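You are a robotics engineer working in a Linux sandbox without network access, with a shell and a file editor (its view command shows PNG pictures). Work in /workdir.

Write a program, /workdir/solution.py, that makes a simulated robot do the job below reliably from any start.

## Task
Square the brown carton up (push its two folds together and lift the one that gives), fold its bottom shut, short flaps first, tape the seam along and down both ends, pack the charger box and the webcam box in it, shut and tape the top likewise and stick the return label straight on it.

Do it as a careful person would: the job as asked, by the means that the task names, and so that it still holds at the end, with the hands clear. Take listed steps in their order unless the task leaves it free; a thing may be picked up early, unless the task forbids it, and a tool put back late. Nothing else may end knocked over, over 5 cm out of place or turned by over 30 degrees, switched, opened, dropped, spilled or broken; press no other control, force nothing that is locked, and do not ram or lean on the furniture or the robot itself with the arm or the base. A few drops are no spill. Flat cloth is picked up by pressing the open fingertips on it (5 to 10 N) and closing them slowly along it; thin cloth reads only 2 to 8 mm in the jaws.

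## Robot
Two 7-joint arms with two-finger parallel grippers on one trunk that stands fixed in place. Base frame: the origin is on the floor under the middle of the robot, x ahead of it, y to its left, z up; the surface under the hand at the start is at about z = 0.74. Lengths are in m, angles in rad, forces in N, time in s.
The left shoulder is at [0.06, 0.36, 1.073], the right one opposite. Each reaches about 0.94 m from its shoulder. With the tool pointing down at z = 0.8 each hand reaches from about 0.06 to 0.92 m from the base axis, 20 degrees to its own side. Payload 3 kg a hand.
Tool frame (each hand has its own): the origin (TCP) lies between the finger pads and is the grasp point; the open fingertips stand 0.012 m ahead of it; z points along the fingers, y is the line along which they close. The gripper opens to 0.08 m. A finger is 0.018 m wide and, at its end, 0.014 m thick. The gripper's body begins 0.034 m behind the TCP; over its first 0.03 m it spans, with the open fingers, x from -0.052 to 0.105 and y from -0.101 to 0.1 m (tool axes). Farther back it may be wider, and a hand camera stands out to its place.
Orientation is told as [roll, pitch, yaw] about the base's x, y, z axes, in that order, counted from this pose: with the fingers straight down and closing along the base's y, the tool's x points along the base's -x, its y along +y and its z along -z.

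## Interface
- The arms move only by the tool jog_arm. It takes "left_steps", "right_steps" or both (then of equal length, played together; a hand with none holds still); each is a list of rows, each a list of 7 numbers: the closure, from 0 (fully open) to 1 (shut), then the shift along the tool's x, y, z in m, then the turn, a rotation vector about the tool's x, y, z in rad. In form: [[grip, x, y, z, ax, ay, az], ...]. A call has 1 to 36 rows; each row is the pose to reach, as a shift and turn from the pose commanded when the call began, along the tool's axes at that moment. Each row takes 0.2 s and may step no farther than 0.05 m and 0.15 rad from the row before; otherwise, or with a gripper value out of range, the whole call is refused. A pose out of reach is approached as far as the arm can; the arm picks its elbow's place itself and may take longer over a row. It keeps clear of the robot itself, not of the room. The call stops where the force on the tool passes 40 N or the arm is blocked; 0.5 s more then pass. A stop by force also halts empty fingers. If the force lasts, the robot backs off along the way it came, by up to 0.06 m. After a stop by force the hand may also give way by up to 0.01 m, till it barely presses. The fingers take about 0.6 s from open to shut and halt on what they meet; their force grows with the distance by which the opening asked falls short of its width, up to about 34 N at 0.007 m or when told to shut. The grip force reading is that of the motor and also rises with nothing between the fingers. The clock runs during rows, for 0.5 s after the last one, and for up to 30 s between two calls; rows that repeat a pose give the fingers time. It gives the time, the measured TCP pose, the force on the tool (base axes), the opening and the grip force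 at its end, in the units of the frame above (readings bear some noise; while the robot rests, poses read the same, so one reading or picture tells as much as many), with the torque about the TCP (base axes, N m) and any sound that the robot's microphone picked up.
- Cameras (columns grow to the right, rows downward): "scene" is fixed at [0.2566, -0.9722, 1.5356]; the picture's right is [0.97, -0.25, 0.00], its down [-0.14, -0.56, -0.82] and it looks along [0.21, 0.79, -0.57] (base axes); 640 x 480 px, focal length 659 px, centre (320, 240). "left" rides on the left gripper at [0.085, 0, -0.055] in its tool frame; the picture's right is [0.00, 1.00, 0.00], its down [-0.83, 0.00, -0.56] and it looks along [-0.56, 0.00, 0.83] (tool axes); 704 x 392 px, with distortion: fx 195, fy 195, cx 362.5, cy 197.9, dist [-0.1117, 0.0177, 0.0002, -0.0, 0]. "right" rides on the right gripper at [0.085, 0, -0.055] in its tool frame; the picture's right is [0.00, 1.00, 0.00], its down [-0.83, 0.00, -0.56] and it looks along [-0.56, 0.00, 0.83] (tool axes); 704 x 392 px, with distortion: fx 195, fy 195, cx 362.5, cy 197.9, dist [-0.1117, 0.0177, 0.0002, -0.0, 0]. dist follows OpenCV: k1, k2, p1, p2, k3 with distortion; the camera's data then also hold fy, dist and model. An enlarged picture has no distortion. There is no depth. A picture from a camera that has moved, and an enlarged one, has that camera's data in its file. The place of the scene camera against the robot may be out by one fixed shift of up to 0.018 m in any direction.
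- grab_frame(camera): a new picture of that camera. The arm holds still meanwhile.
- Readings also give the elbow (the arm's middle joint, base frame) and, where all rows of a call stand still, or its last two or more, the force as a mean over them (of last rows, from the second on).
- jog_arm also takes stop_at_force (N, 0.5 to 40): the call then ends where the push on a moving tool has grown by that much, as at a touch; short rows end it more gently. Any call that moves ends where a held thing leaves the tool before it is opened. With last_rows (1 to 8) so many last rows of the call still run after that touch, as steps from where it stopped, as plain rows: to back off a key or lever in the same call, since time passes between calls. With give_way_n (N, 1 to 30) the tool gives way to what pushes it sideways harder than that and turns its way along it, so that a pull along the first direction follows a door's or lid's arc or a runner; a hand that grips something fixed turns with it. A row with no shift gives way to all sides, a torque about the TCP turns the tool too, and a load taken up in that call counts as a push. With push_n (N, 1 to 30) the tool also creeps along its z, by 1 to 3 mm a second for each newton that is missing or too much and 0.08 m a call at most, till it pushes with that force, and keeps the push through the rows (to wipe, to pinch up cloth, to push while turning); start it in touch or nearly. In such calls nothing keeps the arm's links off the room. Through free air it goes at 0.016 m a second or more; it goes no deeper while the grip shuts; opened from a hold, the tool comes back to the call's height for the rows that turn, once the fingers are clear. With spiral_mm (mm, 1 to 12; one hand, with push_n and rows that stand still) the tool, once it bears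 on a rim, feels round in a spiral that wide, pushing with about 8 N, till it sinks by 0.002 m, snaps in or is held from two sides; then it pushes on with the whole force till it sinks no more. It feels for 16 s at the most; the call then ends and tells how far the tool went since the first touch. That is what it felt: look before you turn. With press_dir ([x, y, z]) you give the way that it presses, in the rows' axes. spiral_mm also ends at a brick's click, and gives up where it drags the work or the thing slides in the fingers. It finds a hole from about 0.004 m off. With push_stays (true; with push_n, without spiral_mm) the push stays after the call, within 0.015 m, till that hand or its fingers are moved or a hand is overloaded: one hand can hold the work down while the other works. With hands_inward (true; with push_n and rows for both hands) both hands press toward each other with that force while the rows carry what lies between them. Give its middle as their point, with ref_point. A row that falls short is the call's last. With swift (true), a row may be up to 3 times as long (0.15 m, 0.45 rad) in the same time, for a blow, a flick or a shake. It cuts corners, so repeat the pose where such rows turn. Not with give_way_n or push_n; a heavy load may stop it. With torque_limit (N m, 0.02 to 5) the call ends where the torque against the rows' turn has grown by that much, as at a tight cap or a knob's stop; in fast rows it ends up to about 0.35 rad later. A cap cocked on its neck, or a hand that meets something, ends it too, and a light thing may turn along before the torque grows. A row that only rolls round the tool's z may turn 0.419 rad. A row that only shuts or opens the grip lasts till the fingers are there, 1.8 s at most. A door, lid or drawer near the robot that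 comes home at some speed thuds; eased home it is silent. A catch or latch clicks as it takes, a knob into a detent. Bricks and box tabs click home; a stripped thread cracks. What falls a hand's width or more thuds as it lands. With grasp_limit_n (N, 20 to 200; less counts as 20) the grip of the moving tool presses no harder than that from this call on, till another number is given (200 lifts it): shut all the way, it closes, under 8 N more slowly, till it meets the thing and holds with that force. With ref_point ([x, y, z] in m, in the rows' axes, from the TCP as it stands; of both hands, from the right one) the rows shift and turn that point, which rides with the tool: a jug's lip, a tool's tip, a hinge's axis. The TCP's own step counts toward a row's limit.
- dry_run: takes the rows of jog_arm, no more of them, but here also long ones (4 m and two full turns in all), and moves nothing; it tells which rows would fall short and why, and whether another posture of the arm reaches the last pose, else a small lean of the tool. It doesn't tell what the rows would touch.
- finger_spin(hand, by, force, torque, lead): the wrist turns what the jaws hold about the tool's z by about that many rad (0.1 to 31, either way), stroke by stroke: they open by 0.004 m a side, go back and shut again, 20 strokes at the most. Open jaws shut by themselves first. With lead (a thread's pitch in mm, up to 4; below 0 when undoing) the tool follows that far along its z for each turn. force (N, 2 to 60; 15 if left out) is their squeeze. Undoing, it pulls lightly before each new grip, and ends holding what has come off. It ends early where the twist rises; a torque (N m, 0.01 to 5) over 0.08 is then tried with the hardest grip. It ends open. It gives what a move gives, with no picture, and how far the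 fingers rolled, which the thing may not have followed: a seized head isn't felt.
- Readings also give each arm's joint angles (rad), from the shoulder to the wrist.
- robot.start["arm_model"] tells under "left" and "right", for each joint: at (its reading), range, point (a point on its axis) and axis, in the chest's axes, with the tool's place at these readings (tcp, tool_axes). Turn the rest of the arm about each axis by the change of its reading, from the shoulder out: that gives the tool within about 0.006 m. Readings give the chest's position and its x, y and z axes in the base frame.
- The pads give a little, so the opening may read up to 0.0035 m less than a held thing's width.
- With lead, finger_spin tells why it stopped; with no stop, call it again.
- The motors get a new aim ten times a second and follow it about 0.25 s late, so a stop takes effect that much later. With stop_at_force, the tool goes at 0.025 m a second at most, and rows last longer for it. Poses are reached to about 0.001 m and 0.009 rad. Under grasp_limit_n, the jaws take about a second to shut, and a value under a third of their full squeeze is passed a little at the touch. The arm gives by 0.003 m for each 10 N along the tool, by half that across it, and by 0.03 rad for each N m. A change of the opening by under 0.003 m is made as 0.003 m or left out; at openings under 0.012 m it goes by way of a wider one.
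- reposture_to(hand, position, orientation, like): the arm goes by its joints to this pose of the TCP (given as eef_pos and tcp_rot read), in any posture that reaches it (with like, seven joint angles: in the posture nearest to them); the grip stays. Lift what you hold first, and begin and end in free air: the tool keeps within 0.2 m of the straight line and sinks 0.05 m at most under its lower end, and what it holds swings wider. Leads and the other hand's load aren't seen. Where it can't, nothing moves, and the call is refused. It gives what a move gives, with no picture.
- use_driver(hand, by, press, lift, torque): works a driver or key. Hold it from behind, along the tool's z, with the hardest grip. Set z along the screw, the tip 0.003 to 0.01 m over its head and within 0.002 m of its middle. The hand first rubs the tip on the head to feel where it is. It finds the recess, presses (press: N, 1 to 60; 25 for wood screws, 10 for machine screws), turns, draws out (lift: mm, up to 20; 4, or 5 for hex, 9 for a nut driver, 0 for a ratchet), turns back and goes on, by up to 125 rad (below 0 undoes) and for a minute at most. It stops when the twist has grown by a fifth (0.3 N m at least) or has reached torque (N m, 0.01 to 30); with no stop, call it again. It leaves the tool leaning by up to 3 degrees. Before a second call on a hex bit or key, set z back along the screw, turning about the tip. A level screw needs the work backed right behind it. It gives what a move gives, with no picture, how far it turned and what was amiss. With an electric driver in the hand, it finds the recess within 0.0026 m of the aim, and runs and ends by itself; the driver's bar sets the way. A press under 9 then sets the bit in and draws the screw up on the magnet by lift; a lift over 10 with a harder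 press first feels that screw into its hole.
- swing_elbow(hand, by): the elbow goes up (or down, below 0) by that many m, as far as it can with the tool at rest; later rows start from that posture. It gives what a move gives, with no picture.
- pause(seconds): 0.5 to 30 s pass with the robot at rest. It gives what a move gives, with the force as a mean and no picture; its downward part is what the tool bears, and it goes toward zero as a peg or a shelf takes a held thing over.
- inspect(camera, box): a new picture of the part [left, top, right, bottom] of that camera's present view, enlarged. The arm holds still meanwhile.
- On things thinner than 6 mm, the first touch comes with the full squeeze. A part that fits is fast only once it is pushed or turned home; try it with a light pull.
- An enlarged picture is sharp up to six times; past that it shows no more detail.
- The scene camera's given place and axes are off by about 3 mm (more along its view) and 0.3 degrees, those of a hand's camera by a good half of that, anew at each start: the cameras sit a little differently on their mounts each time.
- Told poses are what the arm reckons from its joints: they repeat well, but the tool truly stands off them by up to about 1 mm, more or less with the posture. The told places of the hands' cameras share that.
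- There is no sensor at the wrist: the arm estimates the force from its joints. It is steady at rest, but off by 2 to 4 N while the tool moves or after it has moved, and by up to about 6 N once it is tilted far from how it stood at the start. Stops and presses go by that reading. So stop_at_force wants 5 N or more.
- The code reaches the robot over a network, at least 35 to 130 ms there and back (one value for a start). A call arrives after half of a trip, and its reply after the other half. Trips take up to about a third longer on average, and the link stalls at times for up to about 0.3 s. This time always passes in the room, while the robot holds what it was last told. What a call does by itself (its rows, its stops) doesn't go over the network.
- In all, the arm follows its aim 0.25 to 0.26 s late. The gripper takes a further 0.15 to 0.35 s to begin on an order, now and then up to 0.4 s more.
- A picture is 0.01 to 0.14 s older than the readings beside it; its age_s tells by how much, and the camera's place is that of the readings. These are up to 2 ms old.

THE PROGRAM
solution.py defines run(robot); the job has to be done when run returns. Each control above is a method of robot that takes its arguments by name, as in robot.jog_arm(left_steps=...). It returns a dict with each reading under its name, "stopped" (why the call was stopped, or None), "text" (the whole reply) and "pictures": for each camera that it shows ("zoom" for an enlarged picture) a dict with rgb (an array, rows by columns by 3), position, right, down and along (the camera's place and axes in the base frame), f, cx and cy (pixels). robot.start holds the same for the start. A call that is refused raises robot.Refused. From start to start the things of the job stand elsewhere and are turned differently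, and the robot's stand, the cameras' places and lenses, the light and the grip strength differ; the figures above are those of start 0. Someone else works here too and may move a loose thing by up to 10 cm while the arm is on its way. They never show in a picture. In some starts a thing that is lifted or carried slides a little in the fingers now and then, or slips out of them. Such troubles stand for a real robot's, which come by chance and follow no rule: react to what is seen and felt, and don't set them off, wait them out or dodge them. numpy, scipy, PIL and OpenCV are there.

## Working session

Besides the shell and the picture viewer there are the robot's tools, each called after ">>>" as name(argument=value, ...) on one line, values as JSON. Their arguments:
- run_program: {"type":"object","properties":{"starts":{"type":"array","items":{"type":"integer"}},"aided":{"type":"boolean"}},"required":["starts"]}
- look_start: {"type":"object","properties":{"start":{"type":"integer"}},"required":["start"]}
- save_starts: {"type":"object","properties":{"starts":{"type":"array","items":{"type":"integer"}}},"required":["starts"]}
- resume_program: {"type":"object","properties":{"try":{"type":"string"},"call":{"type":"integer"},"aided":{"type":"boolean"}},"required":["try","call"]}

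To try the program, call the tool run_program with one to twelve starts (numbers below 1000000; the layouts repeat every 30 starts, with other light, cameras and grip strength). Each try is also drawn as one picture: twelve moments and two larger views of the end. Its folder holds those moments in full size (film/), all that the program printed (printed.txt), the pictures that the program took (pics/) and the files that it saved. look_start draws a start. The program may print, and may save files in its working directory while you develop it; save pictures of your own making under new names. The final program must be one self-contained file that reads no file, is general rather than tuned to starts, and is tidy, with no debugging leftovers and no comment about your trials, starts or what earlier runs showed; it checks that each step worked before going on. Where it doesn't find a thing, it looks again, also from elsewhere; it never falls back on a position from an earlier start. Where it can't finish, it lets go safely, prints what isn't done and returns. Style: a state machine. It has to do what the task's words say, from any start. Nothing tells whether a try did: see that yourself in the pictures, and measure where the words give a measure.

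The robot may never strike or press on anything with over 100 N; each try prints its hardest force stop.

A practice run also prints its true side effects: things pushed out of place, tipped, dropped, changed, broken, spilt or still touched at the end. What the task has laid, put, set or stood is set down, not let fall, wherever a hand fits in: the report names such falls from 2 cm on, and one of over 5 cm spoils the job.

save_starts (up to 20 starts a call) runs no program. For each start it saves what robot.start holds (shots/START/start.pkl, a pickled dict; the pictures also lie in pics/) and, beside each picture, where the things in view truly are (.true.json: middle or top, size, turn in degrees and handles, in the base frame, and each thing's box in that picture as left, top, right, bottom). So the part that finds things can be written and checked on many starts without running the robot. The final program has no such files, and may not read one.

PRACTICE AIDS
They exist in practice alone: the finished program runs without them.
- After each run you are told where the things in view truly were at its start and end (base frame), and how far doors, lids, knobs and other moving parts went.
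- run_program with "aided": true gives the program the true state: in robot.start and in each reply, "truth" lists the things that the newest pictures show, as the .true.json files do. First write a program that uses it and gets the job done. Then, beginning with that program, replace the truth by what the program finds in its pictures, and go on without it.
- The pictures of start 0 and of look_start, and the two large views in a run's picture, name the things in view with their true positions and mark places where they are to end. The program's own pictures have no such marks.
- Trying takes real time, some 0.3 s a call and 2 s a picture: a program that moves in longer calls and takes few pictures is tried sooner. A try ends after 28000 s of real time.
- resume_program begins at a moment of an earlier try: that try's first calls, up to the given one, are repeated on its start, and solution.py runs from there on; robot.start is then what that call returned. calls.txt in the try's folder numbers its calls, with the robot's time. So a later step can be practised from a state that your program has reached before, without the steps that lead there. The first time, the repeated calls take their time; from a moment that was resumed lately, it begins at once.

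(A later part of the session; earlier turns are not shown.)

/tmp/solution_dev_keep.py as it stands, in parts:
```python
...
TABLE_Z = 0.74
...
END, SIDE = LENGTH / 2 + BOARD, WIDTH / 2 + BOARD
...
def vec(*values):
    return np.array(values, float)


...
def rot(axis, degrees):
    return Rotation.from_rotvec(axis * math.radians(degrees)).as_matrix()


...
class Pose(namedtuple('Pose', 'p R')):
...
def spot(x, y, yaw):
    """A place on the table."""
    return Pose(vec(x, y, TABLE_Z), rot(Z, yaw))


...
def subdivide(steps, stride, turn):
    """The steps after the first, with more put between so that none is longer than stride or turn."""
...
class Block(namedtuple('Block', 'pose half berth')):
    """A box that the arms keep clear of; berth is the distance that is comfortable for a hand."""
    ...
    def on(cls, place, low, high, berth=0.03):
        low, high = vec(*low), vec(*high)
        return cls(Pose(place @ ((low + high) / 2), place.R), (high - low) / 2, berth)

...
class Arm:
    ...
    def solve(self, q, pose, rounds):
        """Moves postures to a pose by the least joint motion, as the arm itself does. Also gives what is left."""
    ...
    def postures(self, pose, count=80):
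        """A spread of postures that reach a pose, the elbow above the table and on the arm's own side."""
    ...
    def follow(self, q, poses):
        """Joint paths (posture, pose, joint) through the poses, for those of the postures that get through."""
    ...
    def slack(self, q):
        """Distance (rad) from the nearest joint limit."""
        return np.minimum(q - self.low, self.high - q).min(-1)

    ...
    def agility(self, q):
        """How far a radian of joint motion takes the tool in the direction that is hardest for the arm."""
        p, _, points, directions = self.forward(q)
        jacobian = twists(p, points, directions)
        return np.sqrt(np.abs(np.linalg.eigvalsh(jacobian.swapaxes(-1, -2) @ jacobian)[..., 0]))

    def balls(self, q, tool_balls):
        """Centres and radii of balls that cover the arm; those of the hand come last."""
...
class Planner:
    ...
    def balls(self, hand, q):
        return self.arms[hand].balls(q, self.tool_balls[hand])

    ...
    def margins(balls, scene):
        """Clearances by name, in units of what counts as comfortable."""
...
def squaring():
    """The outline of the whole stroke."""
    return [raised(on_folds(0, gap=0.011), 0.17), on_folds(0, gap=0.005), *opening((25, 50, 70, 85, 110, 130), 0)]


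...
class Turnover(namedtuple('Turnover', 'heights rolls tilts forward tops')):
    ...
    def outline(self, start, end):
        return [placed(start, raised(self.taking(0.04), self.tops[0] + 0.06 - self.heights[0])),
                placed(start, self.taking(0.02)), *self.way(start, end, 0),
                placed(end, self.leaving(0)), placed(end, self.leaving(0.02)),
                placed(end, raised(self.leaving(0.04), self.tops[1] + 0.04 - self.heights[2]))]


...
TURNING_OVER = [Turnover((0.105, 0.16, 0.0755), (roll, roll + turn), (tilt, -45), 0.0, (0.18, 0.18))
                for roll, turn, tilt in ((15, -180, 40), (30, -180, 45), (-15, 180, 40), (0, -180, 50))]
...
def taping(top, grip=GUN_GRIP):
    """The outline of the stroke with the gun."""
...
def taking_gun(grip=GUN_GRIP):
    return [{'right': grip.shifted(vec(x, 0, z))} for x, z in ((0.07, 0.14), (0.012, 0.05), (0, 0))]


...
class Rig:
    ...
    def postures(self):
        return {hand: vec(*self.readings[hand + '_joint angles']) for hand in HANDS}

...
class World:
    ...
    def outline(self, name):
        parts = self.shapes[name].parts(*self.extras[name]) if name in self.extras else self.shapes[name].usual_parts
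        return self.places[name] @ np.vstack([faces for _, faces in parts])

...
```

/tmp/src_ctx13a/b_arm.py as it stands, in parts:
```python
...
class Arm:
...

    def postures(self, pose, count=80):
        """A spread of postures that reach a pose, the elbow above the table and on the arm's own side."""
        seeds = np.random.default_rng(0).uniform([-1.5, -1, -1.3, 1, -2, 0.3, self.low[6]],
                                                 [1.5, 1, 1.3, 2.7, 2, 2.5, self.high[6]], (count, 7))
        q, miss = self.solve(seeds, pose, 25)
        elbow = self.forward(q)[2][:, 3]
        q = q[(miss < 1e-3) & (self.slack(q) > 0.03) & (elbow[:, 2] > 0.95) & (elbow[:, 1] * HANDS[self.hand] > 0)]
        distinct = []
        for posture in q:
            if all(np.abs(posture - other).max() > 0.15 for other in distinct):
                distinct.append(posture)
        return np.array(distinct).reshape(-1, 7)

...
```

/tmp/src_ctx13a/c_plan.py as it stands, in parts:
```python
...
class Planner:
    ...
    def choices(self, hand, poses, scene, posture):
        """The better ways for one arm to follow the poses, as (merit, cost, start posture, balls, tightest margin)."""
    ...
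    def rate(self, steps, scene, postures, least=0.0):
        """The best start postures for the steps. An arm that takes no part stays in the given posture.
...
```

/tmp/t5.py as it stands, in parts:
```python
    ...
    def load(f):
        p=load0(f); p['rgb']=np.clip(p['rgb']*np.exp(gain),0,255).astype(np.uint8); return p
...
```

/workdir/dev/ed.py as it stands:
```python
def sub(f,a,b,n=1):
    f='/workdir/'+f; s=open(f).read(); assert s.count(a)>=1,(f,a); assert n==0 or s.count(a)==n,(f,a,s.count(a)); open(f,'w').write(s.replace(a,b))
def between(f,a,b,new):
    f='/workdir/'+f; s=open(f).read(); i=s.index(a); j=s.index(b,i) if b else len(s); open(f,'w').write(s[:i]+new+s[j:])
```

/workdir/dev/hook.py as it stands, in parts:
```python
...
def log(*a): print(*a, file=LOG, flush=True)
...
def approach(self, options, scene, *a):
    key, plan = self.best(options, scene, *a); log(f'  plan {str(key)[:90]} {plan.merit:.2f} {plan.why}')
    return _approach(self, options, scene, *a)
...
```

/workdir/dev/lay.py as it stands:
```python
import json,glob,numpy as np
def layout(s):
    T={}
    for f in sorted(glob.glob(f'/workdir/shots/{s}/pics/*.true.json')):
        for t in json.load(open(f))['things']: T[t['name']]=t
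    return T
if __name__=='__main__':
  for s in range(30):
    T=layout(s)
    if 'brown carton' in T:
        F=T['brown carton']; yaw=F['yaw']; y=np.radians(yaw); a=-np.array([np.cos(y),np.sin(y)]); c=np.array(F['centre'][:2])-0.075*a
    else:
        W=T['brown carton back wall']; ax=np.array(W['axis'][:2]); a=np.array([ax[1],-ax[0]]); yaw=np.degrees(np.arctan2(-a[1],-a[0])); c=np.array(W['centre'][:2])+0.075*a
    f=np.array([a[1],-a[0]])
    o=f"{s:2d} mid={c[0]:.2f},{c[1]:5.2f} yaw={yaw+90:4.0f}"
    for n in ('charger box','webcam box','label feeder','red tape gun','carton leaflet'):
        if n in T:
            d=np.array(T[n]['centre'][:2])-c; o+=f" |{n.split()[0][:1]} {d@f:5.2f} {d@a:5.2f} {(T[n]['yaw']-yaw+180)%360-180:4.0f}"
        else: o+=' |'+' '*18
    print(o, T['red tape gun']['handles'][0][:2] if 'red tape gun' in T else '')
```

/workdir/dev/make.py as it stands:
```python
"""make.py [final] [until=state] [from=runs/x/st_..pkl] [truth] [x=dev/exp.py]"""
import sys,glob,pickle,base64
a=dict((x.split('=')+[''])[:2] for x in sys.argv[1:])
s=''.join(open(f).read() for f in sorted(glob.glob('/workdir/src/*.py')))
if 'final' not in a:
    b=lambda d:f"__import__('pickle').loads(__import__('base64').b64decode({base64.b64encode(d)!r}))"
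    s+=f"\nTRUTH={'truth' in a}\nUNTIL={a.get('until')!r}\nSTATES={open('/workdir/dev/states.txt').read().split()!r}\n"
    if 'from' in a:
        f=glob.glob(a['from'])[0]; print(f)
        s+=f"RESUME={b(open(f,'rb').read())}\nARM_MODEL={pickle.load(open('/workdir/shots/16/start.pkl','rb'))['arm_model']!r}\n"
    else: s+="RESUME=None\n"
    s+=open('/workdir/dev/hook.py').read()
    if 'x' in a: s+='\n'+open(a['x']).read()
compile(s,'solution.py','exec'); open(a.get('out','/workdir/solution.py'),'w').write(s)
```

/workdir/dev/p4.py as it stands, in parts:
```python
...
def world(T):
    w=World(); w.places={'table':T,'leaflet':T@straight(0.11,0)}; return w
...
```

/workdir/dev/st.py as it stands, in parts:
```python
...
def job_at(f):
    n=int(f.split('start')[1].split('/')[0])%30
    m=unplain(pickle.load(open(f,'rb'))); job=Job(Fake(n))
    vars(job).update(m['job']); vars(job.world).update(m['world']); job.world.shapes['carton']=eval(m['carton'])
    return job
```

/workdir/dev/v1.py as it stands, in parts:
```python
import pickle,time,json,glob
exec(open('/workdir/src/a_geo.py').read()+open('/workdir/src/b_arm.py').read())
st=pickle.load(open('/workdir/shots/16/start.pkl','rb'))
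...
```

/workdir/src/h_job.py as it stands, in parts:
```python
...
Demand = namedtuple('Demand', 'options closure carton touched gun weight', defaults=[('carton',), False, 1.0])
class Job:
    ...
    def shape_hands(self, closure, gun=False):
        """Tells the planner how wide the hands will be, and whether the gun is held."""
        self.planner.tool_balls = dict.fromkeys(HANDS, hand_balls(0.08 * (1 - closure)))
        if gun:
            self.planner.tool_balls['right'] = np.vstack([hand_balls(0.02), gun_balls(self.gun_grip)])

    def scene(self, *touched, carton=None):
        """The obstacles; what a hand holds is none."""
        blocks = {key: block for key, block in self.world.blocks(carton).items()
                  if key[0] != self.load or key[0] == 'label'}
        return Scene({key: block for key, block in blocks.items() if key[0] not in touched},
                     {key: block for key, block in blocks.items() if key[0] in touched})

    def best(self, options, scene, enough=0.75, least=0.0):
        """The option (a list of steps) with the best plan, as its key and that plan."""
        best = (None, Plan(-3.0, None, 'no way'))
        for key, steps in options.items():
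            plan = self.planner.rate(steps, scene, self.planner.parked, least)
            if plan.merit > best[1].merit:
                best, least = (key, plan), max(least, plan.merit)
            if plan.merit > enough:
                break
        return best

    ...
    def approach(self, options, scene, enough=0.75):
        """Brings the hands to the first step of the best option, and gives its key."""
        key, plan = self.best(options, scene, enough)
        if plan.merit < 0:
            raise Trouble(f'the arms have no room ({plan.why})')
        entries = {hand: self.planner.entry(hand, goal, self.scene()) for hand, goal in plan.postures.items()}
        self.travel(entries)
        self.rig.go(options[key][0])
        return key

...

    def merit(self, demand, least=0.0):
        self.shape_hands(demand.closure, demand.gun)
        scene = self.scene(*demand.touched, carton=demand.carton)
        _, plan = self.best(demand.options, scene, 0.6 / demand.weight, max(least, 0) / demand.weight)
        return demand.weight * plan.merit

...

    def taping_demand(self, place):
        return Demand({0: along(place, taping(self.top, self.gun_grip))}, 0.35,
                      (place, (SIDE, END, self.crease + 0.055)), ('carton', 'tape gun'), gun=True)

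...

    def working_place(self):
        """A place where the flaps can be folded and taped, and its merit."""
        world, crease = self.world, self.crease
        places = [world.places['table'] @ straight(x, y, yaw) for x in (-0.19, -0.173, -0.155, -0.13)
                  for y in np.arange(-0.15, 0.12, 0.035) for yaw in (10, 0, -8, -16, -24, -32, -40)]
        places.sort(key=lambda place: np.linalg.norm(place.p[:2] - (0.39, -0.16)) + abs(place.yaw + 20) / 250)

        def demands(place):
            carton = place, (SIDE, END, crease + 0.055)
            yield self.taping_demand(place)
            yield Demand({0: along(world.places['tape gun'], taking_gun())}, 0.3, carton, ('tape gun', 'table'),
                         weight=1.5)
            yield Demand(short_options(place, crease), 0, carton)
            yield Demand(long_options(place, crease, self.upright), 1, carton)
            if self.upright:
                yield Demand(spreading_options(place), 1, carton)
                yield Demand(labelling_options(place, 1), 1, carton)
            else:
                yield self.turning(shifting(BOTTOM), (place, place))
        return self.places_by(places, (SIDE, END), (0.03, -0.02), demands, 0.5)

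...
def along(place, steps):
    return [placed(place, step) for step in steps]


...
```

```bash
cd /workdir; grep -v " rep \| jog " runs/090_start810023/log.txt | cut -c1-150 | head -90; cat src/c_plan.py
```

```text
[0] == survey t=0.0
  plan 0 0.98 right joint limit
  route 1.00 ['left', 'right']
  [7] spy table m=0.46 [ 0.664 -0.213] -44.9 ex=[] 
  [7] spy leaflet m=0.82 [ 0.742 -0.299] -44.1 ex=[] 
  [7] spy carton m=0.93 [ 0.579 -0.109] -45.0 ex=[] 
  [7] spy tape gun m=0.78 [ 0.326 -0.317] -38.1 ex=[] 
  [7] spy label m=0.77 [ 0.846 -0.01 ] -47.9 ex=[] 
  [7] spy charger box m=0.96 [0.726 0.16 ] 39.7 ex=[] 
  [7] spy webcam box m=0.86 [0.804 0.091] 130.8 ex=[] 
[7] == make_room t=5.5
  place[squaring_place] 0.42 (array([ 0.565, -0.123]), -29) 33.2s
  place[working_place] 0.53 (array([ 0.523, -0.136]), -53) 38.1s
  plan 0 0.85 other arm
  route 1.00 ['left', 'right']
  [19] spy carton m=0.96 [ 0.578 -0.109] -45.2 ex=[] moved [-1. -0.] -0.2
[23] == square t=53.4
  plan 0 0.42 right ('tape gun', 62)
  route 0.94 ['left', 'right']
  [37] spy carton m=1.08 [ 0.566 -0.121] -29.0 ex=[] moved [-1.  3.] -0.0
  [52] pau  FL[0.9, -0.1, 2.5] FR[1.3, -2.0, 1.4] w 0.0318 0.0321  
[55] == check_square t=125.1
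  plan 0 0.98 right joint limit
  route 1.00 ['left', 'right']
  [66] spy carton m=0.91 [ 0.562 -0.136] -29.1 ex=[82.] moved [ 4. 13.] -0.1
  [66] spy tape gun m=0.92 [ 0.326 -0.317] -38.2 ex=[] moved [-0.  0.] -0.2
  [66] spy label m=0.89 [ 0.846 -0.01 ] -47.4 ex=[] moved [0. 0.] 0.5
  [66] spy charger box m=1.06 [0.725 0.158] 38.9 ex=[] moved [-3. -1.] -0.8
  [66] spy webcam box m=1.02 [0.803 0.092] 133.1 ex=[] moved [ 1. -0.] 2.3
[66] == stand_up t=138.1
  place[working_place] 0.57 (array([ 0.485, -0.148]), -35) 5.4s
  place[landing] 0.59 (array([ 0.53 , -0.136]), -23) 1.2s
  plan Turnover(heights=(0.108, 0.18, 0.1265), rolls=(-45, 45), tilts=(40, 28), forward=0.031, to 0.60 right joint limit
  route 1.00 ['left', 'right']
  [76] spy carton m=1.04 [ 0.56  -0.134] -32.8 ex=[83.] moved [-2.  0.] -3.6
[87] == check_standing t=180.5
  plan 0 0.98 right joint limit
  route 1.00 ['left', 'right']
  [96] spy carton m=1.05 [ 0.535 -0.137] -23.5 ex=[2. 5. 1. 2.] moved [5. 0.] -0.5
  [96] spy tape gun m=0.92 [ 0.326 -0.318] -38.0 ex=[] moved [ 1. -0.] 0.2
  [96] spy label m=0.90 [ 0.847 -0.013] -48.0 ex=[] moved [ 2. -2.] -0.6
  [96] spy charger box m=0.73 [0.73  0.163] 39.9 ex=[] moved [8. 1.] 1.0
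  [96] spy webcam box m=0.59 [0.811 0.092] 134.8 ex=[] moved [-5. -5.] 1.7
[96] == carry t=190.3
  plan 0 0.89 right joint limit
  route 1.00 ['left', 'right']
  [104] spy carton m=1.09 [ 0.536 -0.136] -22.8 ex=[-0.  5.  2.  2.] moved [1. 1.] 0.6
[109] == fold_short t=211.6
  plan 15 0.78 left ('carton', 0)
  route 1.00 ['left', 'right']
  [117] spy carton m=1.10 [ 0.483 -0.148] -33.4 ex=[2. 2. 1. 2.] moved [-2. -1.] 1.5
  [120] pau  FL[-0.7, -1.7, 4.3] FR[1.0, 2.9, 2.9] w 0.0801 0.0801  
[122] == fold_long t=246.7
  plan left 0.88 left ('carton', 0)
  route 1.00 ['left', 'right']
  [132] spy carton m=1.05 [ 0.487 -0.148] -37.0 ex=[ 0. -1. 89. 89.] moved [3. 2.] -3.6
  [136] pau  FL[6.3, -5.7, 14.3] FR[-5.4, 4.3, 15.9] w 0.0 0.0  
  [139] spy carton m=1.03 [ 0.489 -0.148] -37.0 ex=[54. 54. 90. 89.] moved [1. 1.] 0.0
[139] == take_gun t=282.0
  plan 0 -0.23 right own arm
[139] TROUBLE <run_path>.Trouble: the arms have no room (right own arm)
[142] == take_gun t=289.3
  plan 0 -0.23 right own arm
[142] TROUBLE <run_path>.Trouble: the arms have no room (right own arm)
[143] == take_gun t=291.0
  plan 0 -0.23 right own arm
[143] TROUBLE <run_path>.Trouble: the arms have no room (right own arm)
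[144] == take_gun t=292.1
  plan 0 -0.23 right own arm
[144] TROUBLE <run_path>.Trouble: the arms have no room (right own arm)
[145] == take_gun t=293.2
  plan 0 -0.23 right own arm
[145] TROUBLE <run_path>.Trouble: the arms have no room (right own arm)
[146] == take_gun t=294.3
  plan 0 -0.23 right own arm
[146] TROUBLE <run_path>.Trouble: the arms have no room (right own arm)
  route 1.00 ['left', 'right']

# ---------------------------------------------------------------- planning

Plan = namedtuple('Plan', 'merit postures why')
Scene = namedtuple('Scene', 'avoided touched')
MAST = Block.on(spot(0, 0, 0), (-0.03, -0.03, 0.2), (0.03, 0.03, 0.65))


class Planner:
    """Rates paths by how far they keep the arms from joint limits, obstacles and each other.

    A merit of 0 means touching; it nears 1 as all margins grow. A scene names the blocks that are avoided
    altogether, and those that the hands may touch and only the links have to stay clear of.
    """

    def __init__(self, start):
        self.arms = {hand: Arm(hand, start) for hand in HANDS}
        self.tool_balls = dict.fromkeys(HANDS, hand_balls(0.08))
        self.random = np.random.default_rng(0)
        self.parked = {hand: arm.solve(vec(0, -0.6, 0, 2.4, 0, 1.2, 0)[None],
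                                       Pose(vec(0.4, 0.47 * HANDS[hand], 1.17), DOWN), 20)[0][0]
                       for hand, arm in self.arms.items()}

    def balls(self, hand, q):
        return self.arms[hand].balls(q, self.tool_balls[hand])

    @staticmethod
    def margins(balls, scene):
        """Clearances by name, in units of what counts as comfortable."""
        def part(which):
            return balls[0][..., which, :], balls[1][which]
        margins = {'own arm': ball_gap(part(UPPER_ARM), part(WRIST_ON)) / 0.04}
        for name, block in scene.avoided.items():
            margins[name] = np.minimum(block.clearance(*part(LINKS)) / 0.04, block.clearance(*part(HAND)) / block.berth)
        for name, block in scene.touched.items():
            margins[name] = block.clearance(*part(LINKS)) / 0.04
        return margins

    def choices(self, hand, poses, scene, posture):
        """The better ways for one arm to follow the poses, as (merit, cost, start posture, balls, tightest margin)."""
        arm = self.arms[hand]
        paths = arm.follow(arm.postures(poses[0]), poses)
        if not len(paths):
            return []
        centres, radii = self.balls(hand, paths)
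        margins = {**self.margins((centres, radii), scene), 'joint limit': arm.slack(paths) / 0.25,
                   'singularity': (arm.agility(paths) - 0.01) / 0.04}
        margins = {name: margin.min(1) for name, margin in margins.items()}
        merits = np.tanh(np.min(list(margins.values()), 0))
        costs = 0.03 * np.abs(paths[..., [2, 4]]).mean((1, 2)) + 0.01 * np.abs(paths[:, 0] - posture).max(1)
        return [(merits[i], costs[i], paths[i, 0], (centres[i], radii),
                 f'{hand} {min(margins, key=lambda name: margins[name][i])}') for i in np.argsort(costs - merits)[:10]]

    def hand_merit(self, hand, poses, scene):
        """How clear the hand itself keeps of the blocks, whatever the posture, and of which it is least clear."""
        balls = self.tool_balls[hand]
        centres = np.array([pose @ balls[:, :3] for pose in poses])
        merits = [(math.tanh(block.clearance(centres, balls[:, 3]).min() / block.berth), f'{hand} {name}')
                  for name, block in scene.avoided.items()]
        return min(merits, default=(1.0, hand))

    def rate(self, steps, scene, postures, least=0.0):
        """The best start postures for the steps. An arm that takes no part stays in the given posture.

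        No postures are sought where the merit cannot reach `least`.
        """
        fine = steps[:1] + subdivide(steps, 0.04, 0.17)
        merit, why = min(self.hand_merit(hand, [step[hand] for step in fine], scene) for hand in steps[0])
        if merit < least:
            return Plan(min(merit, -0.01), None, why)
        choices = {}
        for hand in HANDS:
            if hand in steps[0]:
                choices[hand] = self.choices(hand, [step[hand] for step in fine], scene, postures[hand])
            else:
                choices[hand] = [(1.0, 0.0, postures[hand], self.balls(hand, postures[hand]), '')]
            if not choices[hand]:
                return Plan(-1.0, None, f'{hand} reach')
            merit, why = max((choice[0], choice[4]) for choice in choices[hand])
            if merit < least:
                return Plan(min(merit, -0.01), None, why)
        best = Plan(-2.0, None, '')
        for left, right in itertools.product(*choices.values()):
            if min(left[0], right[0]) > best.merit:
                apart = math.tanh(ball_gap(left[3], right[3]).min() / 0.03)
                merit, why = min((left[0], left[4]), (right[0], right[4]), (apart, 'other arm'))
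                merit = min(merit, 0.8 * merit + 0.1 * (left[0] + right[0])) - abs(merit) * (left[1] + right[1])
                best = max(best, Plan(merit, {'left': left[2], 'right': right[2]}, why), key=lambda plan: plan.merit)
        return best

    def entry(self, hand, goal, scene):
        """A posture from which a sideways jog ends in the goal, if that is too near the base axis to be gone to."""
        arm, q = self.arms[hand], goal
        for shift in np.arange(0.02, 0.3, 0.02):
            if arm.off_axis(q) > 0.075:
                return q
            q = arm.solve(q[None], arm.pose(goal).shifted(shift * HANDS[hand] * Y), 3)[0][0]
            if min(*self.margins(self.balls(hand, q), scene).values(), arm.slack(q) / 0.1) < 0.3:
                break
        return goal

    def leg(self, hand, goal, scene, postures):
        """A way by the joints for one arm: its merit and the postures to pass."""
        arm, start = self.arms[hand], postures[hand]
        other = next(self.balls(name, postures[name]) for name in HANDS if name != hand)
        shares = np.linspace(0, 1, 24)[:, None]
        vias = ((start + goal) / 2)[None]
        for spread in (0.3, 0.6, None):
            paths = np.concatenate([start + (vias[:, None] - start) * shares,
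                                    vias[:, None] + (goal - vias[:, None]) * shares], 1)
            balls = self.balls(hand, paths)
            mast = 0.25 + np.maximum(MAST.clearance(*balls) / 0.06 + 0.3, 0)
            ease = np.tanh(np.min([*self.margins(balls, scene).values(), ball_gap(balls, other) / 0.04, mast], 0))
            lengths = np.linalg.norm(np.diff(paths, axis=1), axis=2).sum(1)
            best = np.argmax(ease.min(1) + 0.3 * ease.mean(1) - 0.03 * lengths)
            ends = min(ease[best, 0], ease[best, -1], 0.8)
            if spread is None or ease[best].min() > ends - 0.05:
                merit = ease[best].min() if ends < 0 else min(1.0, (ease[best].min() + 0.05) / (ends + 0.05))
                return merit, [vias[best], goal]
            middles = np.repeat([vias[best], (start + goal) / 2, self.parked[hand]], 25, 0)
            drawn = np.clip(middles + self.random.normal(0, spread, middles.shape), arm.low + 0.1, arm.high - 0.1)
            vias = np.vstack([vias[best], drawn])

    def route(self, goals, scene, postures):
        """Legs (hand, postures to pass) that bring both arms to their goals, one arm at a time, and their merit."""
        moving = [(hand, goal) for hand, goal in goals.items() if np.abs(goal - postures[hand]).max() > 0.01]
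        orders = [moving, moving[::-1]][:len(moving)]
        orders += [[(hand, self.parked[hand]), *(move for move in moving if move[0] != hand), (hand, goals[hand])]
                   for hand in HANDS]
        orders += [[*self.parked.items(), *goals.items()]]
        best = (-2.0, [])
        for order in orders if moving else [[]]:
            merit, legs, now = 1.0, [], dict(postures)
            for hand, goal in order:
                if merit > best[0]:
                    ease, passing = self.leg(hand, goal, scene, now)
                    merit, now[hand] = min(merit, ease), goal
                    legs.append((hand, passing))
            best = max(best, (merit, legs), key=lambda way: way[0])
            if best[0] > 0.8:
                break
        return best
```

```bash
cd /workdir; cat dev/st.py | head -40; cat > /tmp/t2.py <<'E'
exec(open('/workdir/dev/st.py').read())
for f in ('st_066_stand_up','st_139_take_gun'):
    job=job_at(f'runs/090_start810023/{f}.pkl')
    job.shape_hands(0.3); pl=job.world.places['tape gun']; steps=along(pl,taking_gun()); sc=job.scene('tape gun','table')
    fine=steps[:1]+subdivide(steps,0.04,0.17); poses=[s['right'] for s in fine]; arm=job.planner.arms['right']
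    print(f,pl.p,pl.yaw)
    for count in (80,400):
        q=arm.postures(poses[0],count); paths=arm.follow(q,poses); print(count,len(q),len(paths))
        b=job.planner.balls('right',paths); m={**job.planner.margins(b,sc),'joint':arm.slack(paths)/0.25,'sing':(arm.agility(paths)-0.01)/0.04}
        m={k:v.min(1) for k,v in m.items()}; me=np.min(list(m.values()),0)
        for i in np.argsort(-me)[:6]: print('  ',round(me[i],2),min(m,key=lambda k:m[k][i]),paths[i,0].round(2),paths[i,-1].round(2))
print(arm.low,arm.high)
E
python /tmp/t2.py
```

```text
"""load a saved state into an offline Job: job_at('runs/N/st_X.pkl')"""
import sys,os
sys.path.insert(0,'/workdir/dev')
_n=__name__; __name__='offmod'
exec(open('/workdir/dev/off.py').read())
__name__=_n
def unplain(v):
    if isinstance(v, tuple) and v and isinstance(v[0], str) and v[0] == 'POSE': return Pose(v[1], v[2])
    if isinstance(v, dict): return {k: unplain(x) for k, x in v.items()}
    return v
def job_at(f):
    n=int(f.split('start')[1].split('/')[0])%30
    m=unplain(pickle.load(open(f,'rb'))); job=Job(Fake(n))
    vars(job).update(m['job']); vars(job.world).update(m['world']); job.world.shapes['carton']=eval(m['carton'])
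    return job
st_066_stand_up [ 0.33 -0.32  0.74] -38.231943233006945
80 20 5
   0.52 ('carton', 0) [-1.17 -1.08  1.46  2.85  1.37  0.87 -0.22] [-1.23 -1.07  2.06  2.84  1.98  0.7  -0.31]
   0.41 joint [ 1.32  0.31 -1.45  2.44 -2.76 -0.47 -2.89] [ 0.54  0.35 -0.53  2.63 -2.48 -0.01 -3.08]
   0.41 ('carton', 0) [-1.14 -0.92  1.42  2.86  1.28  0.73 -0.18] [-1.34 -0.92  2.09  2.82  1.97  0.55 -0.39]
   -0.24 own arm [-1.91  1.66  1.69  2.85 -1.74  1.7   1.57] [-1.9   1.55  1.14  2.94 -2.25  1.51  1.74]
   -0.25 own arm [ 1.16 -1.17 -1.38  2.84 -1.55  1.24  1.6 ] [ 1.44 -1.11 -1.92  2.89 -2.07  1.13  1.97]
400 38 16
   0.52 ('carton', 0) [-1.17 -1.08  1.46  2.85  1.37  0.87 -0.22] [-1.23 -1.07  2.06  2.84  1.98  0.7  -0.31]
   0.5 ('carton', 0) [ 1.97  1.05 -1.69  2.85  1.36  0.85 -0.21] [ 1.89  1.04 -1.08  2.84  1.98  0.67 -0.32]
   0.45 joint [-1.21 -1.4   1.5   2.84  1.52  1.18 -0.25] [-1.06 -1.36  2.06  2.88  2.03  0.98 -0.16]
   0.42 joint [ 1.93  1.5  -1.63  2.84  1.56  1.27 -0.26] [ 2.13  1.44 -1.08  2.89  2.05  1.06 -0.12]
   0.41 joint [ 1.32  0.31 -1.45  2.44 -2.76 -0.47 -2.89] [ 0.54  0.35 -0.53  2.63 -2.48 -0.01 -3.08]
   0.41 ('carton', 0) [-1.14 -0.92  1.42  2.86  1.28  0.73 -0.18] [-1.34 -0.92  2.09  2.82  1.97  0.55 -0.39]
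st_139_take_gun [ 0.33 -0.32  0.74] -38.0043246827341
80 19 4
   -0.23 own arm [-1.91  1.66  1.69  2.85 -1.74  1.7   1.57] [-1.9   1.56  1.14  2.94 -2.25  1.51  1.74]
   -0.24 own arm [ 1.16 -1.17 -1.39  2.84 -1.55  1.24  1.6 ] [ 1.44 -1.12 -1.92  2.89 -2.08  1.13  1.96]
   -0.84 ('carton', 0) [-1.18 -1.11  1.46  2.85  1.39  0.91 -0.23] [-1.21 -1.1   2.06  2.85  1.99  0.73 -0.29]
   -1.08 ('carton', 0) [-1.14 -0.91  1.42  2.86  1.28  0.72 -0.18] [-1.35 -0.9   2.1   2.82  1.98  0.53 -0.41]
400 37 15
   0.35 joint [-1.8  -0.38  1.62  2.46 -2.6  -0.49 -3.06] [-2.69 -0.33  2.66  2.66 -2.37  0.02 -3.24]
   0.17 joint [-1.78 -0.47  1.55  2.49 -2.4  -0.53 -3.27] [-2.8  -0.3   2.74  2.68 -2.28  0.05 -3.37]
   -0.22 own arm [-2.04  0.96  1.8   2.84 -1.46  1.04  1.59] [-1.59  0.89  1.21  2.87 -2.02  0.92  2.07]
   -0.23 own arm [-1.91  1.66  1.69  2.85 -1.74  1.7   1.57] [-1.9   1.56  1.14  2.94 -2.25  1.51  1.74]
   -0.24 own arm [ 1.16 -1.17 -1.39  2.84 -1.55  1.24  1.6 ] [ 1.44 -1.12 -1.92  2.89 -2.08  1.13  1.96]
   -0.25 own arm [ 1.22 -1.52 -1.43  2.84 -1.69  1.57  1.58] [ 1.29 -1.44 -1.97  2.93 -2.19  1.42  1.8 ]
[-2.86 -1.73 -2.86  0.1  -2.86 -0.58 -3.65] [2.86 1.73 2.86 3.04 2.86 3.12 2.08]
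```

```bash
cd /workdir; python - <<'E'
import sys; sys.path.insert(0,'dev')
from ed import *
sub('src/b_arm.py',"def postures(self, pose, count=80):","def postures(self, pose, count):")
sub('src/c_plan.py',"""MAST = Block.on(spot(0, 0, 0), (-0.03, -0.03, 0.2), (0.03, 0.03, 0.65))
""","""MAST = Block.on(spot(0, 0, 0), (-0.03, -0.03, 0.2), (0.03, 0.03, 0.65))
QUICK, THOROUGH = 80, 600  # the number of postures from which a search starts
""")
sub('src/c_plan.py',"def choices(self, hand, poses, scene, posture):","def choices(self, hand, poses, scene, posture, breadth):")
sub('src/c_plan.py',"arm.postures(poses[0]), poses)","arm.postures(poses[0], breadth), poses)")
sub('src/c_plan.py',"def rate(self, steps, scene, postures, least=0.0):","def rate(self, steps, scene, postures, least, breadth):")
sub('src/c_plan.py',"for step in fine], scene, postures[hand])","for step in fine], scene, postures[hand], breadth)")
sub('src/h_job.py',"def best(self, options, scene, enough=0.75, least=0.0):","def best(self, options, scene, enough, least=0.0, breadth=QUICK):")
sub('src/h_job.py',"self.planner.parked, least)","self.planner.parked, least, breadth)")
sub('src/h_job.py',"""        key, plan = self.best(options, scene, enough)
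        if plan.merit < 0:
""","""        key, plan = self.best(options, scene, enough)
        if plan.merit < 0.15:
            key, plan = self.best(options, scene, enough, breadth=THOROUGH)
        if plan.merit < 0:
""")
sub('src/h_job.py',"def merit(self, demand, least=0.0):","def merit(self, demand, least=0.0, breadth=QUICK):")
sub('src/h_job.py',"0.6 / demand.weight, max(least, 0) / demand.weight)","0.6 / demand.weight, max(least, 0) / demand.weight, breadth)")
between('src/h_job.py',"    def taping_demand(self, place):","    def working_place(self):",'''    def gun_demands(self, place):
        """To tape the carton at that place, and to fetch the gun beside it."""
        carton = place, (SIDE, END, self.crease + 0.055)
        yield Demand({0: along(place, taping(self.top, self.gun_grip))}, 0.35, carton, ('carton', 'tape gun'), gun=True)
        if self.load != 'tape gun':
            yield Demand({0: along(self.world.places['tape gun'], taking_gun())}, 0.3, carton, ('tape gun', 'table'),
                         weight=1.5)

    def can_tape(self):
        demands = self.gun_demands(self.world.places['carton'])
        return all(self.merit(demand, breadth=THOROUGH) > 0.03 for demand in demands)

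''')
sub('src/h_job.py',"""            yield self.taping_demand(place)
            yield Demand({0: along(world.places['tape gun'], taking_gun())}, 0.3, carton, ('tape gun', 'table'),
                         weight=1.5)
""","""            yield from self.gun_demands(place)
""")
sub('dev/hook.py',"key, plan = self.best(options, scene, *a); log(","key, plan = self.best(options, scene, *(a or [0.75])); log(")
E
grep -n "def gun_demands" -B3 -A16 src/h_job.py; grep -n "\.rate(\|\.postures(\|\.choices(\|\.best(\|taping_demand" src/*.py dev/off.py dev/hook.py | cut -c1-140; cat > /tmp/t2.py <<'E'
exec(open('/workdir/dev/st.py').read())
import time
job=job_at(f'runs/090_start810023/st_139_take_gun.pkl')
t=time.time(); print(job.can_tape(), [job.merit(d,breadth=THOROUGH) for d in job.gun_demands(job.world.places['carton'])], time.time()-t)
E
python /tmp/t2.py
```

```text
300-            yield self.turning(STANDING_UP, *((lying, end) for end in [lying, *self.open_places()[:3]]))
301-        return self.places_by(self.world.slides('carton', FLAT, shifts), FLAT, (0.002, -0.04), demands, 0.4)
302-
303:    def gun_demands(self, place):
304-        """To tape the carton at that place, and to fetch the gun beside it."""
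305-        carton = place, (SIDE, END, self.crease + 0.055)
306-        yield Demand({0: along(place, taping(self.top, self.gun_grip))}, 0.35, carton, ('carton', 'tape gun'), gun=True)
307-        if self.load != 'tape gun':
308-            yield Demand({0: along(self.world.places['tape gun'], taking_gun())}, 0.3, carton, ('tape gun', 'table'),
309-                         weight=1.5)
310-
311-    def can_tape(self):
312-        demands = self.gun_demands(self.world.places['carton'])
313-        return all(self.merit(demand, breadth=THOROUGH) > 0.03 for demand in demands)
314-
315-    def working_place(self):
316-        """A place where the flaps can be folded and taped, and its merit."""
317-        world, crease = self.world, self.crease
318-        places = [world.places['table'] @ straight(x, y, yaw) for x in (-0.19, -0.173, -0.155, -0.13)
319-                  for y in np.arange(-0.15, 0.12, 0.035) for yaw in (10, 0, -8, -16, -24, -32, -40)]
src/c_plan.py:43:        paths = arm.follow(arm.postures(poses[0], breadth), poses)
src/c_plan.py:75:                choices[hand] = self.choices(hand, [step[hand] for step in fine], scene, postures[hand], breadth)
src/h_job.py:159:            plan = self.planner.rate(steps, scene, self.planner.parked, least, breadth)
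src/h_job.py:194:        key, plan = self.best(options, scene, enough)
src/h_job.py:196:            key, plan = self.best(options, scene, enough, breadth=THOROUGH)
src/h_job.py:268:        _, plan = self.best(demand.options, scene, 0.6 / demand.weight, max(least, 0) / demand.weight, breadth)
dev/off.py:68:    key,plan=j.best(options,scene,*a)
dev/hook.py:112:    key, plan = self.best(options, scene, *(a or [0.75])); log(f'  plan {str(key)[:90]} {plan.merit:.2f} {plan.why}')
True [np.float64(0.6542951074383047), np.float64(0.45940143954217105)] 0.972700834274292
```

```bash
cd /workdir; sed -i 's/key,plan=j.best(options,scene,\*a)/key,plan=j.best(options,scene,*(a or [0.75]))/' dev/off.py; grep -v " rep " runs/090_start810027/log.txt | sed -n '/== square/,/== check_square/p' | cut -c1-150 | head -24;  grep -v " rep " runs/090_start810027/log.txt | sed -n '/== turn_over/,/== check_upright/p' | cut -c1-150 | head -24; python dev/make.py from='runs/090_start810023/st_139_take_gun.pkl'
```

```text
[37] == square t=61.4
  plan 0 0.55 right ('tape gun', 62)
  route 1.00 ['left', 'right']
  route 1.00 ['left', 'right']
  route 1.00 ['left', 'right']
  [50] jog LR FL[-0.5, 0.5, 1.2] FR[-0.8, 1.6, -0.6] w 0.032 0.032  
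  [51] jog LR FL[-0.4, 0.6, 1.2] FR[-0.9, 1.7, -0.6] w 0.032 0.032  
  [53] spy carton m=1.06 [ 0.48  -0.116] 15.9 ex=[] moved [1. 0.] 0.1
  CANNOT FOLLOW
  plan 0 0.56 right ('tape gun', 62)
  route 1.00 ['left', 'right']
  route 1.00 ['left', 'right']
  route 1.00 ['left', 'right']
  [66] jog LR FL[-0.5, 0.5, 1.1] FR[-2.1, 1.1, -0.4] w 0.032 0.032  
  [67] jog LR FL[-0.5, 0.4, 1.1] FR[-1.7, 1.1, -0.5] w 0.032 0.032  
  [69] spy carton m=1.06 [ 0.481 -0.116] 15.7 ex=[] moved [1. 0.] -0.2
  CANNOT FOLLOW
  plan 0 0.56 right ('tape gun', 62)
  route 1.00 ['left', 'right']
  route 1.00 ['left', 'right']
  route 1.00 ['left', 'right']
  [82] jog LR FL[0.6, -0.3, 1.8] FR[-1.3, 1.5, -0.4] w 0.032 0.032  
  [83] jog LR FL[0.6, -0.4, 1.8] FR[-1.2, 1.4, -0.4] w 0.032 0.032  
  [85] spy carton m=1.07 [ 0.48  -0.116] 15.5 ex=[] moved [-0.  0.] -0.2
[341] == turn_over t=548.3
  place[working_place] 0.44 (array([ 0.42 , -0.177]), -8) 138.5s
  place[landing] 0.44 (array([ 0.419, -0.17 ]), -9) 21.3s
  plan Turnover(heights=(0.105, 0.16, 0.0755), rolls=(15, -165), tilts=(40, -45), forward=0.0, to 0.44 right joint limit
  route 0.99 ['left', 'right']
  [351] jog LR FL[0.2, -1.6, 1.6] FR[-3.0, 0.6, 2.4] w 0.0801 0.0801  
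  [352] jog LR FL[0.1, -1.6, 1.6] FR[-3.0, 0.4, 2.2] w 0.0359 0.0359  
  [354] spy carton m=1.08 [ 0.398 -0.139] -17.3 ex=[90. 90. 90. 90.] moved [ 1. -0.] -0.8
  CANNOT FOLLOW
  plan Turnover(heights=(0.105, 0.16, 0.0755), rolls=(15, -165), tilts=(40, -45), forward=0.0, to 0.41 right joint limit
  route 1.00 ['left', 'right']
  [359] jog LR FL[-1.9, -2.3, 1.5] FR[-3.1, 0.9, 1.4] w 0.0359 0.0359  
  [360] jog LR FL[-1.9, -2.4, 1.5] FR[-2.8, 0.8, 1.4] w 0.0359 0.0359  
  [362] spy carton m=1.07 [ 0.398 -0.139] -17.5 ex=[90. 90. 90. 90.] moved [-0.  0.] -0.1
  CANNOT FOLLOW
  plan Turnover(heights=(0.105, 0.16, 0.0755), rolls=(15, -165), tilts=(40, -45), forward=0.0, to 0.40 right joint limit
  route 1.00 ['right']
  [365] jog LR FL[-2.2, -2.9, 1.8] FR[-2.1, 0.4, 0.6] w 0.0359 0.0359  
  [366] jog LR FL[-2.3, -2.8, 1.8] FR[-2.1, 0.5, 0.6] w 0.0359 0.0359  
  [368] spy carton m=1.07 [ 0.398 -0.139] -17.5 ex=[90. 90. 90. 90.] moved [-0.  0.] -0.0
  [369] jog LR FL[-0.8, -2.0, 2.1] FR[-2.3, -0.3, 0.2] w 0.0359 0.0359  
  [370] jog LR FL[-0.1, 1.6, 0.6] FR[-3.5, -3.7, 0.0] w 0.0359 0.0361  
  [371] jog LR FL[0.3, 4.5, 0.6] FR[-3.5, -7.1, -0.4] w 0.0361 0.0364  
  [372] jog LR FL[0.6, 6.8, 1.9] FR[-4.5, -9.2, 1.4] w 0.0364 0.0364  
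runs/090_start810023/st_139_take_gun.pkl
```

>>> resume_program(try="runs/090_start810023", call=139)

```text
start 810023: the program ran to its end; ended at 1207 s after 525 calls; force stops 0; side effects: none; picture: runs/091_start810023/film.png
truly, at the start (base frame, m): brown carton middle [0.633, -0.055, 0.742], turned -135.0 degrees; charger box middle [0.73, 0.165, 0.758], turned -140.0 degrees; brown carton inside top [0.601, -0.023, 0.818], turned -135.0 degrees; webcam box middle [0.804, 0.097, 0.76], turned 131.0 degrees; return label middle [0.849, -0.008, 0.815], turned -140.0 degrees; brown carton back wall middle [0.526, -0.161, 0.751], turned to 178.0 degrees (shut 90.0, open 0.0); brown carton back bottom flap middle [0.464, -0.098, 0.751], turned to 0.0 degrees (shut 90.0, open 0.0); brown carton right bottom flap middle [0.442, -0.125, 0.744], turned to -0.0 degrees (shut 90.0, open 0.0); brown carton back top flap middle [0.589, -0.224, 0.751], turned to 0.0 degrees (shut 90.0, open 0.0); red tape gun middle [0.409, -0.362, 0.769], turned -39.0 degrees; brown carton front bottom flap middle [0.57, 0.008, 0.742], turned to 0.0 degrees (shut 90.0, open 0.0); brown carton front top flap middle [0.695, -0.118, 0.742], turned to 0.0 degrees (shut 90.0, open 0.0); brown carton left wall middle [0.658, -0.03, 0.748], turned to 2.0 degrees (shut 90.0, open 0.0); brown carton left bottom flap middle [0.598, 0.03, 0.748], turned to 0.0 degrees (shut 90.0, open 0.0); brown carton left top flap middle [0.717, -0.091, 0.748], turned to 0.0 degrees (shut 90.0, open 0.0); carton leaflet middle [0.798, -0.345, 0.882], turned -135.0 degrees
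truly, at the end (base frame, m): brown carton middle [0.534, -0.173, 0.792], turned -128.0 degrees; return label middle [0.494, -0.146, 0.845], turned 142.0 degrees; red tape gun middle [0.412, -0.36, 0.769], turned -37.0 degrees; brown carton right top flap middle [0.425, -0.187, 0.838], turned to 91.5 degrees (shut 90.0, open 0.0)
truly, parts that move: brown carton back wall turns from 90 (shut) to 0 (open) degrees: 178 at the start, 45 to 178 on the way, 92.6 at the end; brown carton back bottom flap turns from 90 (shut) to 0 (open) degrees: 0 at the start, -2.5 to 90.4 on the way, 90 at the end; brown carton right bottom flap turns from 90 (shut) to 0 (open) degrees: -0 at the start, -0 to 156.4 on the way, 92 at the end; brown carton back top flap turns from 90 (shut) to 0 (open) degrees: 0 at the start, -88.2 to 90.3 on the way, 90.1 at the end; brown carton front bottom flap turns from 90 (shut) to 0 (open) degrees: 0 at the start, -1.5 to 90.3 on the way, 90 at the end; brown carton front top flap turns from 90 (shut) to 0 (open) degrees: 0 at the start, -88 to 90.3 on the way, 90.3 at the end; brown carton left wall turns from 90 (shut) to 0 (open) degrees: 2 at the start, 2 to 135 on the way, 87.4 at the end; brown carton left bottom flap turns from 90 (shut) to 0 (open) degrees: 0 at the start, 0 to 145.5 on the way, 89.7 at the end
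take_box: a move was stopped: stopped in row 5 (left hand): the force on the tool changed by as much as was asked; the commanded pose now lies on the row's line, as far along as the tool got
@ 394 check_box: the webcam box is not in the carton
@ 407 Done.
end 663 check_label 592s
```

```bash
cd /workdir; sed -n '/== square/,/== check_square/p' runs/090_start810027/log.txt | cut -c1-130 | sed -n 1,22p; cat > /tmp/t3.py <<'E'
exec(open('/workdir/dev/st.py').read())
import glob
R='runs/090_start810027/'
def trace(job,steps,q):
    fine=subdivide([steps[0],*steps],0.04,0.17)
    for h in steps[0]:
        arm=job.planner.arms[h]; qq=q[h][None]; worst=9
        for i,s in enumerate(fine):
            new,miss=arm.solve(qq,s[h],3)
            if miss[0]>2e-3 or np.abs(new-qq).max()>0.6: print('  ',h,'fail at',i,len(fine),miss.round(4),np.abs(new-qq).max().round(2),new[0].round(2))
            qq=new; worst=min(worst,arm.slack(qq)[0])
        print(' ',h,'start',q[h].round(2),'slack',round(worst,2))
job=job_at(R+'st_037_square.pkl'); L=pickle.load(open(R+'look_052.pkl','rb'))
steps=along(job.world.places['carton'],squaring()); trace(job,steps,L['q'])
job.shape_hands(0.6); print(job.best({0:steps},job.scene('carton','table'),0.75))
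job=job_at(R+'st_341_turn_over.pkl'); L=pickle.load(open(R+'look_353.pkl','rb'))
end=Pose(vec(0.419,-0.17,TABLE_Z),rot(Z,-9))
way=[w for w in TURNING_OVER if w.rolls==(15,-165) and w.tilts==(40,-45)][0]
steps=way.outline(job.world.places['carton'],end); trace(job,steps,L['q']); job.shape_hands(0.55); print(job.best({0:steps},job.scene('carton'),0.75))
E
python /tmp/t3.py
```

```text
[37] == square t=61.4
  plan 0 0.55 right ('tape gun', 62)
  route 1.00 ['left', 'right']
  [38] rep left FL[0.8, 0.1, -0.3] FR[-2.1, 1.7, 0.1] w 0.032 0.032  
  [39] rep left FL[-0.5, -0.5, 0.6] FR[-1.9, 1.7, 0.4] w 0.032 0.032  
  [40] rep right FL[-0.5, 0.8, 0.8] FR[-1.0, 1.3, 1.6] w 0.032 0.032  
  [41] rep right FL[-0.4, 0.4, 1.1] FR[-1.1, 1.5, -0.4] w 0.032 0.032  
  route 1.00 ['left', 'right']
  [42] rep left FL[-0.4, 0.6, 1.1] FR[-0.9, 1.4, -0.4] w 0.032 0.032  
  [43] rep left FL[-0.4, 0.6, 1.1] FR[-1.0, 1.5, -0.5] w 0.032 0.032  
  [44] rep right FL[-0.4, 0.6, 1.1] FR[-0.9, 1.8, -0.5] w 0.032 0.032  
  [45] rep right FL[-0.5, 0.6, 1.1] FR[-1.0, 1.6, -0.4] w 0.032 0.032  
  route 1.00 ['left', 'right']
  [46] rep left FL[-0.5, 0.6, 1.1] FR[-0.7, 1.7, -0.6] w 0.032 0.032  
  [47] rep left FL[-0.5, 0.6, 1.1] FR[-0.7, 1.6, -0.7] w 0.032 0.032  
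  [48] rep right FL[-0.5, 0.6, 1.1] FR[-0.9, 1.4, -0.5] w 0.032 0.032  
  [49] rep right FL[-0.5, 0.5, 1.2] FR[-1.0, 1.6, -0.5] w 0.032 0.032  
  [50] jog LR FL[-0.5, 0.5, 1.2] FR[-0.8, 1.6, -0.6] w 0.032 0.032  
  [51] jog LR FL[-0.4, 0.6, 1.2] FR[-0.9, 1.7, -0.6] w 0.032 0.032  
  [53] spy carton m=1.06 [ 0.48  -0.116] 15.9 ex=[] moved [1. 0.] 0.1
  CANNOT FOLLOW
  plan 0 0.56 right ('tape gun', 62)
   left fail at 16 18 [0.] 0.42 [-0.19  0.61  1.05  2.4   0.85 -0.2  -1.55]
   left fail at 17 18 [0.] 0.33 [-0.41  0.94  1.25  2.43  0.73 -0.42 -1.69]
  left start [ 0.61 -0.02  0.04  2.53  0.    0.64 -0.64] slack 0.16
  right start [ 0.12  0.03 -0.03  2.46  0.    0.65  1.38] slack 0.55
(0, Plan(merit=np.float64(0.5531948946040625), postures={'left': array([ 0.46, -0.02,  0.19,  2.53,  0.01,  0.64, -0.65]), 'right': array([ 0.17,  0.03, -0.07,  2.46,  0.  ,  0.65,  1.39])}, why="right ('tape gun', 62)"))
  left start [0.42 0.09 0.04 2.29 1.05 1.13 1.2 ] slack 0.64
   right fail at 39 42 [0.01] 0.38 [-2.15  0.25  1.9   2.76  0.72  0.89 -2.1 ]
  right start [-1.32 -0.98  0.98  2.88  1.33  1.92  0.88] slack 0.13
(0, Plan(merit=np.float64(0.4362925024506294), postures={'left': array([ 0.57,  0.09, -0.11,  2.29,  1.05,  1.14,  1.2 ]), 'right': array([-1.38, -1.06,  1.03,  2.88,  1.36,  2.  ,  0.86])}, why='right joint limit'))
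```

```bash
cd /workdir
python dev/make.py
```

```text
(no output)
```

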